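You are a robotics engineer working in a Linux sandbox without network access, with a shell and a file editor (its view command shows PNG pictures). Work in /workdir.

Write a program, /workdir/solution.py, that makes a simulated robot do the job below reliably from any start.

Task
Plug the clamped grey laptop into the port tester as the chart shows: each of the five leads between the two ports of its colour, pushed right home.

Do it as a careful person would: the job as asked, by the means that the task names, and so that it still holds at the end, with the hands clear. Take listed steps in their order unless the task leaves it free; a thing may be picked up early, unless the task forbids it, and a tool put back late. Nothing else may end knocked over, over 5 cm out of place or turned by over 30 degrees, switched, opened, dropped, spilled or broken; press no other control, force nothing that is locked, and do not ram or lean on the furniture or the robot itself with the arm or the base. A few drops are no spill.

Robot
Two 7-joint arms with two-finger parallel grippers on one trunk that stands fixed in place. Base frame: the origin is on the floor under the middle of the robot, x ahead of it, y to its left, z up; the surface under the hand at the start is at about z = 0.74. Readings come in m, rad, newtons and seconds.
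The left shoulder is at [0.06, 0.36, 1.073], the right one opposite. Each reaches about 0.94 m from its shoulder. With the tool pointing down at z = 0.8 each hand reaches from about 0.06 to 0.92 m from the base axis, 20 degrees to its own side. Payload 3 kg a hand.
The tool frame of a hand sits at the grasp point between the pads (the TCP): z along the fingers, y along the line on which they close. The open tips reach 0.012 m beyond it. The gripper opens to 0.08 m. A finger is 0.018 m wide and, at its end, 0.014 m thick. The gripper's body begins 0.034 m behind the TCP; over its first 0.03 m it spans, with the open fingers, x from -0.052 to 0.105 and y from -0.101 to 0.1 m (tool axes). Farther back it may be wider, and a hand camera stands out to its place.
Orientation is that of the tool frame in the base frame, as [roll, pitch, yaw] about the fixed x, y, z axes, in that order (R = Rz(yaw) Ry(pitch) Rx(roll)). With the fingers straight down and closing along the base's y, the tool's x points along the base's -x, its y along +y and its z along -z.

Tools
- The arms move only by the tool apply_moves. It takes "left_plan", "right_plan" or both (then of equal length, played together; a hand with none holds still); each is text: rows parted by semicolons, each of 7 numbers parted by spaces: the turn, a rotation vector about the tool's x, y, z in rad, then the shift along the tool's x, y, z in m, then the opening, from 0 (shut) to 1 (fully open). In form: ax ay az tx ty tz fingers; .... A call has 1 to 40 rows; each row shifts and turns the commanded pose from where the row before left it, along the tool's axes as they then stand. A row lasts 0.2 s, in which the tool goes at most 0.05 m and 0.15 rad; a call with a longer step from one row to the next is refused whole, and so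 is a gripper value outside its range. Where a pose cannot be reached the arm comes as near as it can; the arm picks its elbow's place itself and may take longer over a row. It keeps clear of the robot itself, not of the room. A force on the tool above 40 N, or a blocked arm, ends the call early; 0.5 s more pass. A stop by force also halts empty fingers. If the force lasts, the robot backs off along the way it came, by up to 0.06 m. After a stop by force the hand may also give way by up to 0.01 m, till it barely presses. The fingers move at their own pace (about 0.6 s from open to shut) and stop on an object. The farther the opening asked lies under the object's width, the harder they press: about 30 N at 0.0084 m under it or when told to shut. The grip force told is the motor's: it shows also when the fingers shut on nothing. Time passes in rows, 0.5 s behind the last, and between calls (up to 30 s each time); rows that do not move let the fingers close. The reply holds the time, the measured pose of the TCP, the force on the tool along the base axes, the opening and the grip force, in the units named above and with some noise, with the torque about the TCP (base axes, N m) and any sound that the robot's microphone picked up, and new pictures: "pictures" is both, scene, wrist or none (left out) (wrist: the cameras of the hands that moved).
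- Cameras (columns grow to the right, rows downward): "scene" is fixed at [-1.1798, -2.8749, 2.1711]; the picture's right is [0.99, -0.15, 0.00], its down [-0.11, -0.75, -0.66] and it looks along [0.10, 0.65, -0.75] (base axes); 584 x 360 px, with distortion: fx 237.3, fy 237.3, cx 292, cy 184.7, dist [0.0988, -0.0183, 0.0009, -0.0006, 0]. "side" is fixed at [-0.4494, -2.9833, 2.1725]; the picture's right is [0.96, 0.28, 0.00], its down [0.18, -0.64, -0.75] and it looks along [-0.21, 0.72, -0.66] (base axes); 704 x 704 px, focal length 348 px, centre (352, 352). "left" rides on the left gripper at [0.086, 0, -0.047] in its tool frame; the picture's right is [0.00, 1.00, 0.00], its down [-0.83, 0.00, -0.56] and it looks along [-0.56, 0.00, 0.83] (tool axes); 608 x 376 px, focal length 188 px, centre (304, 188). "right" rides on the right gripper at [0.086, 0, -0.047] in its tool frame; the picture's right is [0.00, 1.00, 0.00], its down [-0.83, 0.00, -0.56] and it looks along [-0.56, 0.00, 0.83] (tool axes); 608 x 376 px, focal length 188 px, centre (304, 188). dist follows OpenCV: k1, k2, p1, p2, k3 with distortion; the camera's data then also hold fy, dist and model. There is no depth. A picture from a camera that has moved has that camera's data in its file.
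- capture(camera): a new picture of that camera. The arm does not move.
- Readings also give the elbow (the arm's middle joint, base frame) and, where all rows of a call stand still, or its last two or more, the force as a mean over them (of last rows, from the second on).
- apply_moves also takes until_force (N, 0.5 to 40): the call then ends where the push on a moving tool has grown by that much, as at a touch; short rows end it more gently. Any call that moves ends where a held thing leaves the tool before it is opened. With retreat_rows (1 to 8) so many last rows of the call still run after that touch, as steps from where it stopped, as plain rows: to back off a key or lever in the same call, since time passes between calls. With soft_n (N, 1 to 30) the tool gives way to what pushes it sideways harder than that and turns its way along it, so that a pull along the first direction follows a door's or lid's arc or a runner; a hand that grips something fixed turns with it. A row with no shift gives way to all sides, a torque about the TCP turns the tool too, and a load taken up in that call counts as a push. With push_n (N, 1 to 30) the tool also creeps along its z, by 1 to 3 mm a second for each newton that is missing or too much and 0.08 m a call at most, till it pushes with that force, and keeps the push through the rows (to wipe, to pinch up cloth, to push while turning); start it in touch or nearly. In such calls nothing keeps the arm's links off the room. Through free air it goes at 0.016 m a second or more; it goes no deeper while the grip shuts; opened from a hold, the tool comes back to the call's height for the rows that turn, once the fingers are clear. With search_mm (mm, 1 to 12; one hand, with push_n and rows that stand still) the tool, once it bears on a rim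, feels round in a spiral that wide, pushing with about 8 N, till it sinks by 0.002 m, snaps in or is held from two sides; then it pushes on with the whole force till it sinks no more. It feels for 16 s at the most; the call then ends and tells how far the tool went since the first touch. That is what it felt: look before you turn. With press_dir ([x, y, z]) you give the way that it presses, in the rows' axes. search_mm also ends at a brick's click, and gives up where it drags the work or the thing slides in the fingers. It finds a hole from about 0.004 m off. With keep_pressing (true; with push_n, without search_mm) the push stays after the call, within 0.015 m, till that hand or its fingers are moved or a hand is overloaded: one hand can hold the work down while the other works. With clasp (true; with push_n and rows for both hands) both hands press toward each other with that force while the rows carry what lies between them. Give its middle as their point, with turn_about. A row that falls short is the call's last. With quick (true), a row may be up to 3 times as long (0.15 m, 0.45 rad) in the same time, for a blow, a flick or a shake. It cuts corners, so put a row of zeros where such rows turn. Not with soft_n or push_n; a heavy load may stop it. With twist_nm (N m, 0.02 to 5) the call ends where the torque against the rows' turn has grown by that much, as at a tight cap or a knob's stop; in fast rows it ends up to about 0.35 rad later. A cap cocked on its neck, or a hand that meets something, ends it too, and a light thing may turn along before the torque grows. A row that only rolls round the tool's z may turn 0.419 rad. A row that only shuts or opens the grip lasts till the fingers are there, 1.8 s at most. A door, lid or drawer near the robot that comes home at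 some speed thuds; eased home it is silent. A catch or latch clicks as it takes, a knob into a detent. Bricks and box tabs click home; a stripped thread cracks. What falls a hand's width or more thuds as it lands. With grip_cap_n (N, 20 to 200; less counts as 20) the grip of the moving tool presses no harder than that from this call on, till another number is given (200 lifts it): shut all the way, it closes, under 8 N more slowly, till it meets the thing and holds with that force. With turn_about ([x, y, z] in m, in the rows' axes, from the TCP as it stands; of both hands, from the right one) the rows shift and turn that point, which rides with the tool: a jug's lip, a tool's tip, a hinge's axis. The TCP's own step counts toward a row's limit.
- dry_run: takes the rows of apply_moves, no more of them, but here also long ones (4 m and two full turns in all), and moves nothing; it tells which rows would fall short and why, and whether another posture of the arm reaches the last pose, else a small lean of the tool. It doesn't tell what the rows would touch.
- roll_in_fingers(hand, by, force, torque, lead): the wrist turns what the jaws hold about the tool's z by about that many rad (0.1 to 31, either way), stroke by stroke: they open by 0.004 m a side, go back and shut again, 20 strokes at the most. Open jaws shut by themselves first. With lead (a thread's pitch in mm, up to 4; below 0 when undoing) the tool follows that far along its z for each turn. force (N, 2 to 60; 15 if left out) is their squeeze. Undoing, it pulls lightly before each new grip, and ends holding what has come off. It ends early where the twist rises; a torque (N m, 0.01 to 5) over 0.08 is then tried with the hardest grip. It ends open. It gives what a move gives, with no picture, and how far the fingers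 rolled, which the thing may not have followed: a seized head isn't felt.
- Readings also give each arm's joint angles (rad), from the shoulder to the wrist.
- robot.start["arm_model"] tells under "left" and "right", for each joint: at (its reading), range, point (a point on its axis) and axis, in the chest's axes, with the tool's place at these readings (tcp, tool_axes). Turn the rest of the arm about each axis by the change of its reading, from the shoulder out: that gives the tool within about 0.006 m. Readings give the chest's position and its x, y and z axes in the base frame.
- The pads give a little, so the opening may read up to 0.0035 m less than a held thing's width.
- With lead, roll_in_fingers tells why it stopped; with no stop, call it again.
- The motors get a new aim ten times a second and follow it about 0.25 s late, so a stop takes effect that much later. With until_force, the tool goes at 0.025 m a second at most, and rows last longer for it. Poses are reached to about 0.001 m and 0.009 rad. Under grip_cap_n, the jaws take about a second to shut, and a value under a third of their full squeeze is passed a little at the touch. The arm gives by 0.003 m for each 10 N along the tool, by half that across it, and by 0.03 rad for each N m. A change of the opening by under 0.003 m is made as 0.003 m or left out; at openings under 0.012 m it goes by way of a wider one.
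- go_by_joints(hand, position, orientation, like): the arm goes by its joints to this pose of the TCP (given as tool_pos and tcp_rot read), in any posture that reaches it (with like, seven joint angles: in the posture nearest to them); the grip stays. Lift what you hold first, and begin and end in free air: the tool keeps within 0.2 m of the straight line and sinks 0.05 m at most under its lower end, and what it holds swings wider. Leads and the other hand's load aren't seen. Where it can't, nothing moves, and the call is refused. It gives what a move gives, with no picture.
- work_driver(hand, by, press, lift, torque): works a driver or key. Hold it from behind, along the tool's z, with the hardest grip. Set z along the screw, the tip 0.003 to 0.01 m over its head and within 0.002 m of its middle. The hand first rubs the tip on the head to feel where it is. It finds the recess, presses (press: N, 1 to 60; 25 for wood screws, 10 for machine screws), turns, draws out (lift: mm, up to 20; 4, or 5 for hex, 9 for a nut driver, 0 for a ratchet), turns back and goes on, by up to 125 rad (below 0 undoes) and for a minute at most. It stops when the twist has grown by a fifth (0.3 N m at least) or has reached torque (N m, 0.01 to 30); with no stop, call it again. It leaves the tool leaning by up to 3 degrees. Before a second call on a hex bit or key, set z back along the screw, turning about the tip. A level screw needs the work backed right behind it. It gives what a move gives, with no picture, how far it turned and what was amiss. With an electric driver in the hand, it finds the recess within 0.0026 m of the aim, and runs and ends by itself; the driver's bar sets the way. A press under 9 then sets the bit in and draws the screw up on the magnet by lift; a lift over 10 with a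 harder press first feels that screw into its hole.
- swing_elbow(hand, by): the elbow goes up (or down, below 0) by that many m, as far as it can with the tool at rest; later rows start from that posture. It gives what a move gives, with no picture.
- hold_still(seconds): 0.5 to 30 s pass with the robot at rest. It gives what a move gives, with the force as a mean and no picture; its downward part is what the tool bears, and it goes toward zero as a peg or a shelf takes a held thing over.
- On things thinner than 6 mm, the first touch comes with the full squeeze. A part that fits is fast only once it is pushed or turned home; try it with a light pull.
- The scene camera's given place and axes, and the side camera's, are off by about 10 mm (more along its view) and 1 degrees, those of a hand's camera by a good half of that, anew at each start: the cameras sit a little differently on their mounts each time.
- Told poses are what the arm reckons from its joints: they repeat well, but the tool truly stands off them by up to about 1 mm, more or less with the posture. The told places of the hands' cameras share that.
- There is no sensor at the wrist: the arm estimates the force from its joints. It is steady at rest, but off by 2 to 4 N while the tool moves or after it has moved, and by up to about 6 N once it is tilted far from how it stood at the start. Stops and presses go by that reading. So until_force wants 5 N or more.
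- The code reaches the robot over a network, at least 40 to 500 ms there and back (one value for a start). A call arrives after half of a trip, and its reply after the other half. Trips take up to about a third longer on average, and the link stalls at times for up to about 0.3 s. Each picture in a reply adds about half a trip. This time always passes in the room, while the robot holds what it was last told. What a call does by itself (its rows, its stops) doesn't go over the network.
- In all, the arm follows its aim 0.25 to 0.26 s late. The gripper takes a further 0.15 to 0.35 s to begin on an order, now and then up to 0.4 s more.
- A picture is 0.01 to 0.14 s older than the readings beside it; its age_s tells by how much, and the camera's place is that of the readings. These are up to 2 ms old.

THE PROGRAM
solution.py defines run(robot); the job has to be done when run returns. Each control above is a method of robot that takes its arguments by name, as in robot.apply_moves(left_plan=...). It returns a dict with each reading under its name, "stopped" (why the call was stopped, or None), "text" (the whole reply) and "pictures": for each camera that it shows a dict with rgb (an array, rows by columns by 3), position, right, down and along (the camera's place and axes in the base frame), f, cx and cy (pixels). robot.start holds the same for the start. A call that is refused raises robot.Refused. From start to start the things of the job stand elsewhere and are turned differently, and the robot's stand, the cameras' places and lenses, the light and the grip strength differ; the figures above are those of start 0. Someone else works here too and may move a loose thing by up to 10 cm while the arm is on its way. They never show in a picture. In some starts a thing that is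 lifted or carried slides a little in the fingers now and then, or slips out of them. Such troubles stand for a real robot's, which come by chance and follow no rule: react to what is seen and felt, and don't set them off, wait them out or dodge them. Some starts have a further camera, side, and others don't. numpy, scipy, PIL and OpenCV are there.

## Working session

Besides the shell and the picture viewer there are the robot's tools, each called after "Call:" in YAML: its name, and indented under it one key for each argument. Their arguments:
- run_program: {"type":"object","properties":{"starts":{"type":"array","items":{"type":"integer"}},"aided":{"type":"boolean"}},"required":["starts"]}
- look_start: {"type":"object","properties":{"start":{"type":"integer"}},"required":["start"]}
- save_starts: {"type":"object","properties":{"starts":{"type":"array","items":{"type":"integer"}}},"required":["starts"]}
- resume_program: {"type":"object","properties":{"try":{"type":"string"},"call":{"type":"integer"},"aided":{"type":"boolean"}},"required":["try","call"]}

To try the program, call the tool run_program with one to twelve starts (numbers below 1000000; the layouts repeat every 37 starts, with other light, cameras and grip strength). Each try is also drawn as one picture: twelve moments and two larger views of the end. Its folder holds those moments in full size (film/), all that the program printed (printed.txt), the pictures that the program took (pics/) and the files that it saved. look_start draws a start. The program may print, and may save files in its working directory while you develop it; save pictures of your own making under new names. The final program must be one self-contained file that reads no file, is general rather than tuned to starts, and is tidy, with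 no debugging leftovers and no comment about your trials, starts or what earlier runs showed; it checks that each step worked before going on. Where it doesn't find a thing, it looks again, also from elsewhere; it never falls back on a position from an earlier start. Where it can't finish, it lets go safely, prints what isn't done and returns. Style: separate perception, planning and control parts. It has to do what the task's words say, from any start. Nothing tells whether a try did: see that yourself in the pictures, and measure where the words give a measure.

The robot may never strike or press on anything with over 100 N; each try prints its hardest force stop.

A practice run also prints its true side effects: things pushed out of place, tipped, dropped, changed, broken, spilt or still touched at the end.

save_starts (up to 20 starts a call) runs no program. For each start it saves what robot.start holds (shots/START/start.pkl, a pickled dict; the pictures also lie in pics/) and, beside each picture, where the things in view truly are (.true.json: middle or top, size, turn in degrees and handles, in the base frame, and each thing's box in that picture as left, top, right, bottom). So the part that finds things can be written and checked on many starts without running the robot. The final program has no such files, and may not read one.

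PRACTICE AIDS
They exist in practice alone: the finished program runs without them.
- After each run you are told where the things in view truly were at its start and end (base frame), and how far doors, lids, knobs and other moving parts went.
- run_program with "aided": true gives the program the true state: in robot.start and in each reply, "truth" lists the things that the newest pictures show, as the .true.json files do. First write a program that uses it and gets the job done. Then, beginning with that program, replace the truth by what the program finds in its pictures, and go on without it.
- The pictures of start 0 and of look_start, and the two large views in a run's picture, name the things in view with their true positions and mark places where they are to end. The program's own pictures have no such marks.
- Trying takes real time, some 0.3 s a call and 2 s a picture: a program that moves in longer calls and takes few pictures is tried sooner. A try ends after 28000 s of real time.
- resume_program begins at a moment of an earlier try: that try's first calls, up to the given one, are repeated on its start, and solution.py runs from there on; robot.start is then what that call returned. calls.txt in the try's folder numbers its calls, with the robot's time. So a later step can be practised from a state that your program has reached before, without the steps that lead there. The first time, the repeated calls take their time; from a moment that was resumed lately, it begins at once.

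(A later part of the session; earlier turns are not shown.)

Call:
run_program:
  starts: [0,1,6]
  aided: true

```text
start 0: the program ran to its end; ended at 28 s after 24 calls; force stops 0; side effects: none; picture: runs/009_start0/film.png
truly, at the start (base frame, m): yellow power lead middle [0.622, 0.183, 0.743]; yellow power plug middle [0.666, 0.049, 0.745], turned -170.0 degrees; yellow power plug middle [0.628, 0.042, 0.745], turned -170.0 degrees; blue network lead middle [0.669, -0.258, 0.743]; blue network plug middle [0.671, -0.115, 0.747], turned 7.0 degrees; blue network plug middle [0.633, -0.12, 0.747], turned 7.0 degrees; red screen lead middle [0.514, 0.058, 0.743]; red screen plug middle [0.529, -0.08, 0.745], turned -180.0 degrees; red screen plug middle [0.491, -0.08, 0.745], turned -180.0 degrees; white data lead middle [0.449, -0.322, 0.743]; white data plug middle [0.498, -0.19, 0.745], turned -12.0 degrees; white data plug middle [0.461, -0.182, 0.745], turned -12.0 degrees; green sound lead middle [0.533, 0.234, 0.742]; green sound plug middle [0.495, 0.096, 0.745], turned 157.0 degrees; green sound plug middle [0.46, 0.111, 0.745], turned 157.0 degrees
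truly, at the end (base frame, m): yellow power lead middle [0.622, 0.183, 0.743]; yellow power plug middle [0.666, 0.049, 0.745], turned -170.0 degrees; yellow power plug middle [0.628, 0.042, 0.745], turned -170.0 degrees; blue network lead middle [0.669, -0.258, 0.743]; blue network plug middle [0.671, -0.115, 0.747], turned 7.0 degrees; blue network plug middle [0.633, -0.12, 0.747], turned 7.0 degrees; red screen lead middle [0.514, 0.058, 0.743]; red screen plug middle [0.529, -0.08, 0.745], turned -180.0 degrees; red screen plug middle [0.491, -0.08, 0.745], turned -180.0 degrees; white data lead middle [0.449, -0.322, 0.743]; white data plug middle [0.498, -0.19, 0.745], turned -12.0 degrees; white data plug middle [0.461, -0.182, 0.745], turned -12.0 degrees; green sound lead middle [0.533, 0.234, 0.742]; green sound plug middle [0.495, 0.096, 0.745], turned 157.0 degrees; green sound plug middle [0.46, 0.111, 0.745], turned 157.0 degrees; port test chart middle [0.947, -0.225, 0.873], turned -90.0 degrees
left [Device(centre=array([0.732, 0.131, 0.791]), yaw=0.0, colours=('green', 'white', 'red', 'blue', 'yellow'), top=0.028, depth=0.1), Device(centre=array([ 0.732, -0.181,  0.791]), yaw=0.0, colours=('red', 'green', 'white', 'yellow', 'blue'), top=0.028, depth=0.1)]
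right [Device(centre=array([0.729, 0.134, 0.791]), yaw=0.0, colours=('green', 'white', 'red', 'blue', 'yellow'), top=0.028, depth=0.1), Device(centre=array([ 0.729, -0.175,  0.791]), yaw=0.0, colours=('red', 'green', 'white', 'yellow', 'blue'), top=0.028, depth=0.1)]
None
left 0 [0.7018 0.1395 0.7951] -0.8575 [-0.     -0.0351  0.0092 -0.045   0.0198  0.0912]
right 5 [ 0.7268 -0.1751  0.7905] 0.0031 [-0.      0.0018 -0.0012 -0.0017 -0.0028 -0.0043]
None
None
None
None
left 0 [0.7131 0.2984 0.8732] -1.0591 [ 0.1568 -0.0022  0.0182 -0.3078 -0.0935  0.0339]
right 23 [ 0.7261 -0.1796  0.7915] -0.0031 [-0.0033  0.0033 -0.0026  0.0027 -0.0086 -0.002 ]

start 1: the program ran to its end; ended at 20 s after 24 calls; force stops 0; side effects: none; picture: runs/009_start1/film.png
truly, at the start (base frame, m): yellow power lead middle [0.449, 0.113, 0.743]; yellow power plug middle [0.494, -0.011, 0.745], turned -149.0 degrees; yellow power plug middle [0.461, -0.03, 0.745], turned -149.0 degrees; blue network lead middle [0.403, -0.223, 0.745]; blue network plug middle [0.503, -0.12, 0.747], turned -35.0 degrees; blue network plug middle [0.474, -0.1, 0.747], turned -30.0 degrees; red screen lead middle [0.383, 0.167, 0.743]; red screen plug middle [0.424, 0.033, 0.745], turned -170.0 degrees; red screen plug middle [0.387, 0.026, 0.745], turned -170.0 degrees; white data lead middle [0.355, -0.226, 0.744]; white data plug middle [0.4, -0.093, 0.745], turned -17.0 degrees; port test chart middle [0.786, -0.235, 0.873], turned -90.0 degrees
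truly, at the end (base frame, m): yellow power lead middle [0.449, 0.113, 0.743]; yellow power plug middle [0.494, -0.011, 0.745], turned -149.0 degrees; yellow power plug middle [0.461, -0.03, 0.745], turned -149.0 degrees; blue network lead middle [0.403, -0.223, 0.745]; blue network plug middle [0.503, -0.12, 0.747], turned -35.0 degrees; blue network plug middle [0.474, -0.1, 0.747], turned -30.0 degrees; white data lead middle [0.355, -0.226, 0.744]; port test chart middle [0.786, -0.235, 0.873], turned -90.0 degrees
left [Device(centre=array([0.579, 0.119, 0.791]), yaw=0.0, colours=('green', 'white', 'red', 'blue', 'yellow'), top=0.028, depth=0.1), Device(centre=array([ 0.588, -0.199,  0.791]), yaw=0.0, colours=('red', 'green', 'white', 'yellow', 'blue'), top=0.028, depth=0.1)]
right [Device(centre=array([0.591, 0.128, 0.791]), yaw=0.0, colours=('green', 'white', 'red', 'blue', 'yellow'), top=0.028, depth=0.1), Device(centre=array([ 0.579, -0.187,  0.791]), yaw=0.0, colours=('red', 'green', 'white', 'yellow', 'blue'), top=0.028, depth=0.1)]
None
left 0 [0.5967 0.1174 0.7922] -0.3672 [-0.     -0.0041  0.0026  0.0188 -0.0181 -0.0671]
right 5 [ 0.5804 -0.188   0.7918] 0.0014 [-0.     -0.0026  0.0017  0.0024 -0.002  -0.003 ]
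None
None
None
stopped in row 5 (left hand): the arm was blocked (forearm on something outside); the commanded pose is now the measured one
left 24 [0.5764 0.1248 0.7914] 0.0012 [ 0.0056  0.0025 -0.002   0.0028  0.003   0.0103]
right 25 [ 0.5758 -0.1797  0.791 ] 0.004 [ 0.0078 -0.007  -0.0016 -0.0028 -0.0005 -0.0041]

start 6: the program ran to its end; ended at 18 s after 24 calls; force stops 0; side effects: none; picture: runs/009_start6/film.png
truly, at the start (base frame, m): yellow power lead middle [0.763, 0.239, 0.743]; yellow power plug middle [0.704, 0.111, 0.745], turned 147.0 degrees; yellow power plug middle [0.672, 0.132, 0.745], turned 147.0 degrees; blue network lead middle [0.741, -0.183, 0.743]; blue network plug middle [0.729, -0.041, 0.747], turned 13.0 degrees; blue network plug middle [0.692, -0.049, 0.747], turned 13.0 degrees; red screen lead middle [0.634, 0.234, 0.743]; red screen plug middle [0.61, 0.096, 0.745], turned 163.0 degrees; red screen plug middle [0.574, 0.107, 0.745], turned 163.0 degrees; white data lead middle [0.565, -0.172, 0.743]; white data plug middle [0.572, -0.031, 0.745], turned 5.0 degrees; white data plug middle [0.534, -0.034, 0.745], turned 5.0 degrees; green sound lead middle [0.491, 0.339, 0.742]; green sound plug middle [0.53, 0.201, 0.745], turned -172.0 degrees; green sound plug middle [0.492, 0.196, 0.745], turned -172.0 degrees
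truly, at the end (base frame, m): yellow power lead middle [0.763, 0.239, 0.743]; yellow power plug middle [0.704, 0.111, 0.745], turned 147.0 degrees; yellow power plug middle [0.672, 0.132, 0.745], turned 147.0 degrees; blue network lead middle [0.741, -0.183, 0.743]; blue network plug middle [0.729, -0.041, 0.747], turned 13.0 degrees; blue network plug middle [0.692, -0.049, 0.747], turned 13.0 degrees; red screen lead middle [0.634, 0.234, 0.743]; red screen plug middle [0.61, 0.096, 0.745], turned 163.0 degrees; red screen plug middle [0.574, 0.107, 0.745], turned 163.0 degrees; white data lead middle [0.565, -0.172, 0.743]; white data plug middle [0.572, -0.031, 0.745], turned 5.0 degrees; white data plug middle [0.534, -0.034, 0.745], turned 5.0 degrees; green sound lead middle [0.491, 0.339, 0.742]; green sound plug middle [0.53, 0.201, 0.745], turned -172.0 degrees; green sound plug middle [0.492, 0.196, 0.745], turned -172.0 degrees; port test chart middle [0.997, -0.116, 0.873], turned -91.0 degrees
left [Device(centre=array([0.798, 0.278, 0.791]), yaw=0.0, colours=('green', 'white', 'red', 'blue', 'yellow'), top=0.028, depth=0.1), Device(centre=array([ 0.795, -0.031,  0.791]), yaw=0.0, colours=('red', 'green', 'white', 'yellow', 'blue'), top=0.028, depth=0.1)]
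right [Device(centre=array([0.786, 0.281, 0.791]), yaw=0.0, colours=('green', 'white', 'red', 'blue', 'yellow'), top=0.028, depth=0.1), Device(centre=array([ 0.786, -0.031,  0.791]), yaw=0.0, colours=('red', 'green', 'white', 'yellow', 'blue'), top=0.028, depth=0.1)]
None
left 5 [0.791  0.2778 0.7909] -0.0044 [ 0.      0.0005 -0.0003 -0.0004 -0.0013 -0.0019]
right 5 [ 0.7718 -0.0316  0.7924] -0.0075 [-0.     -0.005   0.0031  0.0041  0.0004  0.0006]
None
None
None
None
left 25 [0.7769 0.2741 0.7916] -0.0013 [-0.005  -0.0061 -0.0124  0.0018  0.0044 -0.0032]
right 25 [ 0.7768 -0.03    0.7919] -0.0011 [ 0.0009 -0.0031  0.0076  0.0028  0.0042 -0.0029]
```

```bash
cd /workdir && ls -la . dev dev/src runs && cat dev/src/10_head.py dev/src/20_view.py
```

```text
.:
total 48
drwxr-xr-x  8 agent agent  4096 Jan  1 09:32 .
drwxr-xr-x 22 root  root   4096 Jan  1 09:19 ..
drwxr-xr-x  3 agent agent  4096 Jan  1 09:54 dev
drwxr-xr-x  2 agent agent  4096 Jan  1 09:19 pics
drwxr-xr-x 11 agent agent  4096 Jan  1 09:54 runs
drwxr-xr-x 39 agent agent  4096 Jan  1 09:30 shots
-rw-r--r--  1 agent agent 16246 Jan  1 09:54 solution.py
drwxr-xr-x  3 agent agent  4096 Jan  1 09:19 start0
drwxr-xr-x  2 agent agent  4096 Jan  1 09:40 view

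dev:
total 60
drwxr-xr-x 3 agent agent 4096 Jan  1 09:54 .
drwxr-xr-x 8 agent agent 4096 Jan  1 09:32 ..
-rw-r--r-- 1 agent agent 3193 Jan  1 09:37 ba0.py
-rw-r--r-- 1 agent agent 2067 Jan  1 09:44 base.py
-rwxr-xr-x 1 agent agent  159 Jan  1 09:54 build.sh
-rw-r--r-- 1 agent agent  879 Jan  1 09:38 cal0.pkl
-rw-r--r-- 1 agent agent 1555 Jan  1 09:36 colstat.py
-rw-r--r-- 1 agent agent  522 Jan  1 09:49 crops.py
-rw-r--r-- 1 agent agent 1873 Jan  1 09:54 exp_collect.py
-rw-r--r-- 1 agent agent 1658 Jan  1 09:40 geom.py
-rw-r--r-- 1 agent agent  448 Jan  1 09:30 mont.py
-rw-r--r-- 1 agent agent  632 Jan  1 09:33 sheet.py
drwxr-xr-x 2 agent agent 4096 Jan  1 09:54 src
-rw-r--r-- 1 agent agent  693 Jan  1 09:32 tri.py
-rw-r--r-- 1 agent agent 1153 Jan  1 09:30 truthplot.py

dev/src:
total 28
drwxr-xr-x 2 agent agent 4096 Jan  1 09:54 .
drwxr-xr-x 3 agent agent 4096 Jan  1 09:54 ..
-rw-r--r-- 1 agent agent 2356 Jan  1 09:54 10_head.py
-rw-r--r-- 1 agent agent 8666 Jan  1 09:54 20_view.py
-rw-r--r-- 1 agent agent 3351 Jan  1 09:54 60_arm.py

runs:
total 44
drwxr-xr-x 11 agent agent 4096 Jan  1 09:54 .
drwxr-xr-x  8 agent agent 4096 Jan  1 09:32 ..
drwxr-xr-x  3 agent agent 4096 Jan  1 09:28 002_start1
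drwxr-xr-x  4 agent agent 4096 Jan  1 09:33 004_start0
drwxr-xr-x  4 agent agent 4096 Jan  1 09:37 005_start0
drwxr-xr-x  4 agent agent 4096 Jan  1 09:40 006_start0
drwxr-xr-x  4 agent agent 4096 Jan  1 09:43 007_start0
drwxr-xr-x  4 agent agent 4096 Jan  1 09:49 008_start0
drwxr-xr-x  4 agent agent 4096 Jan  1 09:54 009_start0
drwxr-xr-x  4 agent agent 4096 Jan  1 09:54 009_start1
drwxr-xr-x  4 agent agent 4096 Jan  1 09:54 009_start6
"""Plug the laptop into the port tester: five leads, each between the two ports of its colour.

The two rows of ports are found with the hand cameras, which are calibrated on them. Then, plug by
plug, the table is surveyed, a grasp is planned, and the plug is picked up and pushed home until it
snaps. Plugs that can't be taken as they lie are first moved to a better place.
"""
import itertools
from dataclasses import dataclass, field

import cv2
import numpy as np
from scipy.optimize import least_squares, linear_sum_assignment, minimize
from scipy.spatial.transform import Rotation

# ----------------------------------------------------------------------------------------------
# Dimensions of the things and of the hand (m)
# ----------------------------------------------------------------------------------------------


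@dataclass(frozen=True)
class Kind:
    """One sort of plug. Lengths run along its axis from the middle of the whole plug."""
    width: float
    height: float
    rear: float
    front: float
    tip: float
    hole: tuple
    round_nose: bool


KINDS = {
    'yellow': Kind(0.012, 0.011, -0.013, 0.014, 0.023, (0.0065, 0.0065), True),
    'blue': Kind(0.015, 0.014, -0.0135, 0.0115, 0.023, (0.0125, 0.009), False),
    'red': Kind(0.021, 0.011, -0.013, 0.014, 0.0225, (0.015, 0.0055), False),
    'white': Kind(0.017, 0.010, -0.0125, 0.0145, 0.0225, (0.013, 0.0055), False),
    'green': Kind(0.010, 0.010, -0.014, 0.010, 0.0235, (0.0045, 0.0045), True),
}
COLOURS = tuple(KINDS)
SLEEVE_LENGTH = 0.010
CORD_RADIUS = 0.0021

NOMINAL_TABLE_Z = 0.74
PORT_HEIGHT = 0.051
PORT_PITCH = 0.042
PLATE_SIZE = (0.031, 0.020)
DEVICE_HALF_WIDTH = 0.108
TABLE_DEPTH = 0.33

SIDES = ('left', 'right')
FULL_OPENING = 0.08
FINGER_TIP = 0.012
FINGER_WIDTH = 0.018
FINGER_THICKNESS = 0.0145
UP = np.array([0.0, 0.0, 1.0])


def heading_vector(yaw):
    return np.array([np.cos(yaw), np.sin(yaw), 0.0])


def wrap(angle):
    return (angle + np.pi) % (2 * np.pi) - np.pi


def frame(yaw, pitch=0.0, roll=0.0):
    """Axes of a thing that points along yaw, nose up by pitch."""
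    return Rotation.from_euler('ZYX', [yaw, -pitch, roll]).as_matrix()


def hand_axes(yaw, tilt=0.0):
    """Tool axes with the fingers down, the camera looking along yaw, the tips swung ahead by tilt."""
    return frame(yaw, tilt) @ np.diag([-1.0, 1.0, -1.0])


# ----------------------------------------------------------------------------------------------
# Perception
# ----------------------------------------------------------------------------------------------

TABLE_TINT = np.array([0.513, 0.427, 0.333], np.float32)


class Camera:
    """What is learnt about a hand camera: its offset on the mount, and how it renders the table."""

    def __init__(self):
        self.mount = np.zeros(6)
        self.table_rgb = np.array([100.0, 82.0, 60.0], np.float32)


class View:
    """One picture and the geometry that goes with it."""

    def __init__(self, picture, camera):
        self.rgb = np.asarray(picture['rgb'])
        self.camera = camera
        self.told_origin = np.asarray(picture['position'], float)
        self.told_axes = np.stack([picture[name] for name in ('right', 'down', 'along')], 1)
        self.focal = picture['f']
        self.centre = np.array([picture['cx'], picture['cy']]) - 0.5
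        self.cover_maps = None

    def pose(self, mount=None):
        mount = self.camera.mount if mount is None else mount
        return (self.told_origin + self.told_axes @ mount[:3],
                self.told_axes @ Rotation.from_rotvec(mount[3:]).as_matrix())

    def project(self, points, mount=None):
        origin, axes = self.pose(mount)
        local = (points - origin) @ axes
        return local[..., :2] / np.maximum(local[..., 2:], 1e-4) * self.focal + self.centre

    def shows(self, points, border=0):
        pixels = self.project(points)
        limit = np.array(self.rgb.shape[1::-1]) - 1 - border
        return np.all((pixels >= border) & (pixels <= limit), axis=-1)

    def sample(self, image, points):
        """Values of an image of this view at a two-dimensional array of points in space."""
        pixels = np.clip(self.project(points), -9, 9999).astype(np.float32)
        return cv2.remap(image, pixels[..., 0], pixels[..., 1], cv2.INTER_LINEAR)

    def balanced(self):
        """The picture scaled so that white plastic in full light reads 1 in each channel."""
        image = cv2.GaussianBlur(self.rgb.astype(np.float32), (0, 0), 0.6) / self.camera.table_rgb
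        level = image.mean(-1)
        like_table = (np.ptp(image, axis=-1) < 0.1 * level) & (level > 0.5) & (level < 1.5)
        exposure = np.median(level[like_table]) if like_table.mean() > 0.03 else 1.0
        return image * TABLE_TINT / exposure

    def cover(self, colour):
        """For each pixel, how much of it is covered by that colour (0 to 1)."""
        if self.cover_maps is None:
            self.cover_maps = colour_cover(self.balanced())
        return self.cover_maps[colour]


def ramp(value, low, high):
    return np.clip((value - low) / (high - low), 0, 1).astype(np.float32)


def colour_cover(image):
    red, green, blue = np.moveaxis(image, -1, 0)

    def excess(more, less):
        return (more - less) / (more + less + 0.05)

    return {
        'yellow': ramp(excess(green, blue), 0.15, 0.5) * ramp(excess(red, green), -0.08, 0.0),
        'blue': ramp(excess(blue, red), -0.05, 0.38) * ramp(excess(blue, green), 0.0, 0.1)
        * ramp(blue - red, 0.02, 0.08),
        'red': ramp(excess(red, green), 0.12, 0.42),
        'white': ramp(image.min(-1), 0.40, 0.78),
        'green': ramp(excess(green, red), -0.04, 0.28) * ramp(excess(green, blue), 0.10, 0.17),
    }


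def level_grid(xs, ys, z):
    x, y = np.meshgrid(xs, ys, indexing='ij')
    return np.stack([x, y, np.full_like(x, z)], -1)


def measure_table_colour(view):
    """Median colour of the bare table ahead of the robot."""
    points = level_grid(np.arange(0.44, 0.56, 0.005), np.arange(-0.2, 0.3, 0.005), NOMINAL_TABLE_Z)
    return np.median(view.sample(view.rgb, points)[view.shows(points)], axis=0).astype(np.float32)


@dataclass
class Device:
    """A box with a row of five ports in its face. The colours run from right to left."""
    centre: np.ndarray
    yaw: float
    colours: tuple
    top: float = 0.028
    depth: float = 0.1

    @property
    def axes(self):
        return frame(self.yaw)

    def port(self, colour):
        return self.centre + self.axes[:, 1] * PORT_PITCH * (self.colours.index(colour) - 2)

    def face_points(self, middle, half_width, half_height, step):
        across, up = np.meshgrid(np.arange(-half_width, half_width + step / 2, step),
                                 np.arange(-half_height, half_height + step / 2, step))
        return middle + across[..., None] * self.axes[:, 1] + up[..., None] * UP


def find_port_rows(view):
    """Rough places of the rows of five differently coloured plates in a distant view."""
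    step = 0.003
    pitch, wing = round(PORT_PITCH / step), round(0.011 / step)
    points = level_grid(np.arange(0.48, 0.88, step), np.arange(-0.55, 0.6, step),
                        NOMINAL_TABLE_Z + PORT_HEIGHT)
    slots = []
    for colour in COLOURS:
        cover = view.sample(view.cover(colour), points)

        def beside(cells):
            return np.roll(cover, cells, 1), np.roll(cover, -cells, 1)

        plate = np.minimum(*beside(wing - 1)) - np.maximum(*beside(pitch))
        slots.append([np.roll(plate, (2 - slot) * pitch, 1) for slot in range(5)])
    slots = np.array(slots)
    score = cv2.GaussianBlur((slots.max(0).mean(0) + slots.max(1).mean(0)) / 2, (0, 0), 1.0)
    rows = []
    for _ in range(2):
        i, j = np.unravel_index(score.argmax(), score.shape)
        if score[i, j] < 0.25:
            break
        order = linear_sum_assignment(-slots[:, :, i, j].T)[1]
        rows.append(Device(points[i, j].copy(), 0.0, tuple(COLOURS[k] for k in order)))
        score[:, max(0, j - 5 * pitch):j + 5 * pitch] = 0
    return sorted(rows, key=lambda row: -row.centre[1])


def plate_template(colour, half_width, half_height, step):
    across, up = np.meshgrid(np.arange(-half_width, half_width + step / 2, step),
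                             np.arange(-half_height, half_height + step / 2, step))
    kind = KINDS[colour]
    radial = np.hypot if kind.round_nose else np.maximum
    hole = radial(abs(across) / kind.hole[0], abs(up) / kind.hole[1]) < 0.5
    plate = (abs(across) < PLATE_SIZE[0] / 2) & (abs(up) < PLATE_SIZE[1] / 2)
    return cv2.GaussianBlur((plate & ~hole).astype(np.float32), (0, 0), 0.0007 / step)


def sight_port(view, device, colour, leeway):
    """The pixel at which the middle of a port is seen, or None if it isn't seen well."""
    if not view.shows(device.port(colour), 12):
        return None
    coarse = leeway > 0.005
    step, half = (0.0005, (0.020, 0.013)) if coarse else (0.0002, (0.013, 0.008))
    template = plate_template(colour, *half, step)
    points = device.face_points(device.port(colour), half[0] + leeway, half[1] + leeway, step)
    if coarse:
        image = view.cover(colour)
    else:
        weights = {'yellow': (1, 1, -1), 'blue': (-1, 0, 2), 'red': (2, -1, 0),
                   'white': (1, 1, 1), 'green': (-1, 2, 0)}[colour]
        image = view.rgb.astype(np.float32) @ np.array(weights, np.float32)
    match = cv2.matchTemplate(view.sample(image, points), template, cv2.TM_CCOEFF_NORMED)
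    _, quality, _, (column, row) = cv2.minMaxLoc(match)
    if quality < (0.6 if coarse else 0.8):
        return None
    return view.project(points[row + template.shape[0] // 2, column + template.shape[1] // 2])


def calibrate(camera, device, views):
    """Fit the camera's mount and the device's place to the ports in the views.

    Returns the number of sightings that agree with the result.
    """
    agreeing = 0
    for leeway in (0.035, 0.008, 0.003, 0.002):
        sightings = [(view, colour, pixel) for view in views for colour in device.colours
                     if (pixel := sight_port(view, device, colour, leeway)) is not None]
        if len(sightings) < 3:
            return 0

        def misfit(values):
            trial = Device(values[6:9], values[9], device.colours)
            errors = [view.project(trial.port(colour), values[:6]) - pixel
                      for view, colour, pixel in sightings]
            priors = [values[:3] / 0.006, values[3:6] / 0.012,
                      [(values[8] - NOMINAL_TABLE_Z - PORT_HEIGHT) / 0.003]]
            return np.concatenate(errors + [0.2 * np.concatenate(priors)])

        fit = least_squares(misfit, np.r_[camera.mount, device.centre, device.yaw],
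                            loss='soft_l1', f_scale=0.4, x_scale=0.01)
        camera.mount, device.centre, device.yaw = fit.x[:6], fit.x[6:9], fit.x[9]
        errors = np.linalg.norm(fit.fun[:2 * len(sightings)].reshape(-1, 2), axis=1)
        agreeing = int((errors < 0.8).sum())
    return agreeing
```

```bash
cd /workdir && cat dev/src/60_arm.py dev/exp_collect.py dev/build.sh dev/sheet.py dev/crops.py; cat shots/0/pics/*left*.true.json 2>/dev/null | head -c 6000; ls shots/0 shots/0/pics
```

```text
# ----------------------------------------------------------------------------------------------
# Control
# ----------------------------------------------------------------------------------------------


class Arms:
    """Both arms: turns poses into rows, and keeps the newest readings and the sounds heard."""

    MAX_ROWS = 40

    def __init__(self, robot):
        self.robot = robot
        self.reading = robot.start
        self.cameras = {side: Camera() for side in SIDES}
        self.opening = {side: self.width(side) for side in SIDES}
        self.sounds = ''

    def position(self, side):
        return np.array(self.reading[f'{side}_tool_pos'])

    def axes(self, side):
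        return Rotation.from_euler('xyz', self.reading[f'{side}_tcp_rot']).as_matrix()

    def width(self, side):
        return self.reading[f'{side}_grip_width']

    def force(self, side):
        return np.array(self.reading.get(f'{side}_mean force', self.reading[f'{side}_ft_force']))

    def look(self, side):
        return View(self.robot.capture(camera=side)['pictures'][side], self.cameras[side])

    def rows_through(self, side, poses, step=0.045, turn=0.14):
        """Rows from the present pose through the poses (position, axes)."""
        rows = []
        position, axes = self.position(side), self.axes(side)
        for goal, goal_axes in poses:
            spin = Rotation.from_matrix(axes.T @ goal_axes).as_rotvec()
            count = int(max(np.linalg.norm(goal - position) / step, np.linalg.norm(spin) / turn)) + 1
            for _ in range(count):
                rows.append([*spin / count, *axes.T @ (goal - position) / count, self.opening[side]])
                axes = axes @ Rotation.from_rotvec(spin / count).as_matrix()
            position = goal
        return rows

    def rest_rows(self, side, count):
        return [[0.0] * 6 + [self.opening[side]]] * count

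    def play(self, plans, **options):
        """Play rows for one or both hands. Returns whether they ran to their end."""
        length = max(map(len, plans.values()))
        plans = {side: rows + self.rest_rows(side, length - len(rows)) for side, rows in plans.items()}
        for first in range(0, length, self.MAX_ROWS):
            texts = {f'{side}_plan': '; '.join(
                ' '.join(f'{value:.6f}' for value in (*row[:6], min(1.0, row[6] / FULL_OPENING)))
                for row in rows[first:first + self.MAX_ROWS]) for side, rows in plans.items()}
            self.reading = self.robot.apply_moves(**texts, **options)
            self.sounds += f" {self.reading.get('heard', '')}"
            if self.reading['stopped']:
                return False
        return True

    def move(self, side, *poses, step=0.045, rest=0, **options):
        rows = self.rows_through(side, poses, step) + self.rest_rows(side, rest)
        return self.play({side: rows}, **options)

    def move_both(self, poses):
        return self.play({side: self.rows_through(side, poses[side]) for side in poses})

    def shift(self, side, offset, step=0.045, rest=0, **options):
        return self.move(side, (self.position(side) + offset, self.axes(side)),
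                         step=step, rest=rest, **options)

    def set_opening(self, side, opening):
        self.opening[side] = opening
        return self.play({side: self.rest_rows(side, 3)})


import pickle
def run(robot):
    arms=Arms(robot); rec={}
    def look(side,tag):
        r=robot.capture(camera=side); rec.setdefault(tag,[]).append((side,r['pictures'][side],r.get('truth'))); return View(r['pictures'][side],arms.cameras[side])
    try:
        arms.move_both({'left':[(np.array([0.42,0.22,0.98]),hand_axes(0,0.3))],'right':[(np.array([0.42,-0.16,0.98]),hand_axes(0,0.3))]})
        views={s:look(s,'first') for s in SIDES}
        dev={}
        for s in SIDES:
            arms.cameras[s].table_rgb=measure_table_colour(views[s])
            rows=find_port_rows(views[s]); print(s,rows)
            dev[s]=rows[0 if s=='left' else -1]
        cal={s:[] for s in SIDES}
        for back,aside,up,yaw,tilt in [(0.10,0,0.08,0,0.4),(0.07,-0.04,0.06,0.5,0.35),(0.06,0,0.06,0,0.1),(0.07,0.04,0.06,-0.5,0.35),(0.06,0,0.05,0,0.7)]:
            arms.move_both({s:[(dev[s].centre+[-back,aside+(0.015 if s=='left' else -0.015),up],hand_axes(yaw,tilt))] for s in SIDES})
            print(arms.reading['stopped'])
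            for s in SIDES:
                cal[s].append(look(s,'cal'))
                if len(cal[s]) in (1,5):
                    n=calibrate(arms.cameras[s],dev[s],cal[s]); print(s,n,np.round(dev[s].centre,4),round(dev[s].yaw,4),np.round(arms.cameras[s].mount,4))
        c=(dev['left'].centre+dev['right'].centre)/2
        arms.move_both({s:[(c+[-0.17,0.17 if s=='left' else -0.17,0.17],hand_axes(0,-0.3))] for s in SIDES})
        for s in SIDES: look(s,'survey')
        arms.move_both({s:[(c+[-0.13,0.15 if s=='left' else -0.15,0.11],hand_axes(0,-0.3))] for s in SIDES})
        for s in SIDES: look(s,'survey2')
        rec['dev']={s:(dev[s].centre,dev[s].yaw,dev[s].colours) for s in SIDES}
        rec['cam']={s:(arms.cameras[s].mount,arms.cameras[s].table_rgb) for s in SIDES}
    finally:
        pickle.dump(rec,open('rec.pkl','wb'))
#!/bin/bash
# usage: build.sh [extra files...]
cd /workdir; cat dev/src/*.py "$@" > solution.py; python3 -c "import ast;ast.parse(open('solution.py').read())"
import sys, cv2, numpy as np
# usage: sheet.py out cols scale files...
out, cols, sc = sys.argv[1], int(sys.argv[2]), float(sys.argv[3])
ims=[]
for f in sys.argv[4:]:
    im=cv2.imread(f); im=cv2.resize(im,None,fx=sc,fy=sc,interpolation=cv2.INTER_CUBIC if sc>1 else cv2.INTER_AREA)
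    cv2.putText(im,f.split('/')[-1][:-4],(4,14),0,0.5,(0,255,255),1); ims.append(im)
h=max(i.shape[0] for i in ims); w=max(i.shape[1] for i in ims)
ims=[cv2.copyMakeBorder(i,0,h-i.shape[0],0,w-i.shape[1],0) for i in ims]
while len(ims)%cols: ims.append(ims[0]*0)
cv2.imwrite(out,np.vstack([np.hstack(ims[i:i+cols]) for i in range(0,len(ims),cols)]))
import sys, cv2, numpy as np
# usage: crops.py out cols scale x0 y0 x1 y1 files...
out, cols, sc = sys.argv[1], int(sys.argv[2]), float(sys.argv[3]); x0,y0,x1,y1=map(int,sys.argv[4:8])
ims=[]
for f in sys.argv[8:]:
    im=cv2.resize(cv2.imread(f)[y0:y1,x0:x1],None,fx=sc,fy=sc,interpolation=cv2.INTER_CUBIC)
    cv2.putText(im,f.split('/')[-1][:-4],(4,14),0,0.5,(0,255,255),1); ims.append(im)
while len(ims)%cols: ims.append(ims[0]*0)
cv2.imwrite(out,np.vstack([np.hstack(ims[i:i+cols]) for i in range(0,len(ims),cols)]))
{"time_s": 0.0, "things": [{"name": "yellow power lead", "centre": [0.622, 0.183, 0.743], "corners": [[0.591, 0.283, 0.742], [0.625, 0.062, 0.745], [0.662, 0.069, 0.745], [0.62, 0.286, 0.742]], "top_z": 0.746, "box": [212, 111, 350, 158]}, {"name": "yellow power plug", "centre": [0.666, 0.049, 0.745], "size": [0.012, 0.011, 0.046], "yaw": -170.0, "tilt": 90, "foot_top_z": [0.74, 0.751], "box": [199, 154, 223, 164]}, {"name": "yellow power plug", "centre": [0.628, 0.042, 0.745], "size": [0.012, 0.011, 0.046], "yaw": -170.0, "tilt": 90, "foot_top_z": [0.74, 0.751], "box": [188, 134, 213, 144]}, {"name": "blue network lead", "centre": [0.669, -0.258, 0.743], "corners": [[0.636, -0.141, 0.747], [0.665, -0.365, 0.742], [0.697, -0.362, 0.742], [0.674, -0.137, 0.747]], "top_z": 0.748, "box": [0, 143, 110, 174]}, {"name": "blue network plug", "centre": [0.671, -0.115, 0.747], "size": [0.015, 0.014, 0.047], "yaw": 7.0, "tilt":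 90, "foot_top_z": [0.74, 0.754], "box": [110, 156, 137, 167]}, {"name": "blue network plug", "centre": [0.633, -0.12, 0.747], "size": [0.015, 0.014, 0.047], "yaw": 7.0, "tilt": 90, "foot_top_z": [0.74, 0.754], "box": [94, 136, 124, 148]}, {"name": "red screen lead", "centre": [0.514, 0.058, 0.743], "corners": [[0.491, -0.06, 0.745], [0.529, -0.06, 0.745], [0.543, 0.15, 0.745], [0.498, 0.153, 0.745]], "top_z": 0.747, "box": [91, 23, 263, 90]}, {"name": "red screen plug", "centre": [0.529, -0.08, 0.745], "size": [0.021, 0.011, 0.045], "yaw": -180.0, "tilt": 90, "foot_top_z": [0.74, 0.751], "box": [75, 61, 110, 79]}, {"name": "red screen plug", "centre": [0.491, -0.08, 0.745], "size": [0.021, 0.011, 0.045], "yaw": -180.0, "tilt": 90, "foot_top_z": [0.74, 0.751], "box": [54, 25, 94, 47]}, {"name": "white data lead", "centre": [0.449, -0.322, 0.743], "corners": [[0.411, -0.424, 0.742], [0.44, -0.429, 0.742], [0.493, -0.21, 0.745], [0.456, -0.202, 0.745]], "top_z": 0.745}, {"name": "white data plug", "centre": [0.498, -0.19, 0.745], "size": [0.017, 0.01, 0.045], "yaw": -12.0, "tilt": 90, "foot_top_z": [0.74, 0.75], "box": [0, 36, 21, 54]}, {"name": "white data plug", "centre": [0.461, -0.182, 0.745], "size": [0.017, 0.01, 0.045], "yaw": -12.0, "tilt": 90, "foot_top_z": [0.74, 0.75]}, {"name": "green sound lead", "centre": [0.533, 0.234, 0.742], "corners": [[0.468, 0.131, 0.745], [0.503, 0.117, 0.745], [0.589, 0.321, 0.742], [0.561, 0.334, 0.742]], "top_z": 0.745, "box": [229, 11, 382, 116]}, {"name": "green sound plug", "centre": [0.495, 0.096, 0.745], "size": [0.01, 0.01, 0.048], "yaw": 157.0, "tilt": 90, "foot_top_z": [0.74, 0.75], "box": [191, 29, 229, 50]}, {"name": "green sound plug", "centre": [0.46, 0.111, 0.745], "size": [0.01, 0.01, 0.048], "yaw": 157.0, "tilt": 90,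 "foot_top_z": [0.74, 0.75], "box": [204, 0, 235, 15]}]}shots/0:
pics
start.pkl

shots/0/pics:
000_left.json
000_left.png
000_left.true.json
000_right.json
000_right.png
000_right.true.json
000_scene.json
000_scene.png
000_scene.true.json
000_side.json
000_side.png
000_side.true.json
```

```bash
cd /workdir && ls runs/009_start0/pics runs/009_start1/pics | head -60; python3 dev/sheet.py view/a.png 3 1 runs/009_start0/pics/*_left.png
```

```text
runs/009_start0/pics:
000_left.json
000_left.png
000_right.json
000_right.png
000_scene.json
000_scene.png
000_side.json
000_side.png
002_left.json
002_left.png
003_right.json
003_right.png
006_left.json
006_left.png
007_right.json
007_right.png
009_left.json
009_left.png
010_right.json
010_right.png
013_left.json
013_left.png
014_right.json
014_right.png
016_left.json
016_left.png
017_right.json
017_right.png
020_left.json
020_left.png
021_right.json
021_right.png
024_left.json
024_left.png
025_right.json
025_right.png
027_left.json
027_left.png
028_right.json
028_right.png

runs/009_start1/pics:
000_left.json
000_left.png
000_right.json
000_right.png
000_scene.json
000_scene.png
000_side.json
000_side.png
002_left.json
002_left.png
003_right.json
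003_right.png
005_left.json
005_left.png
006_right.json
006_right.png
009_left.json
```

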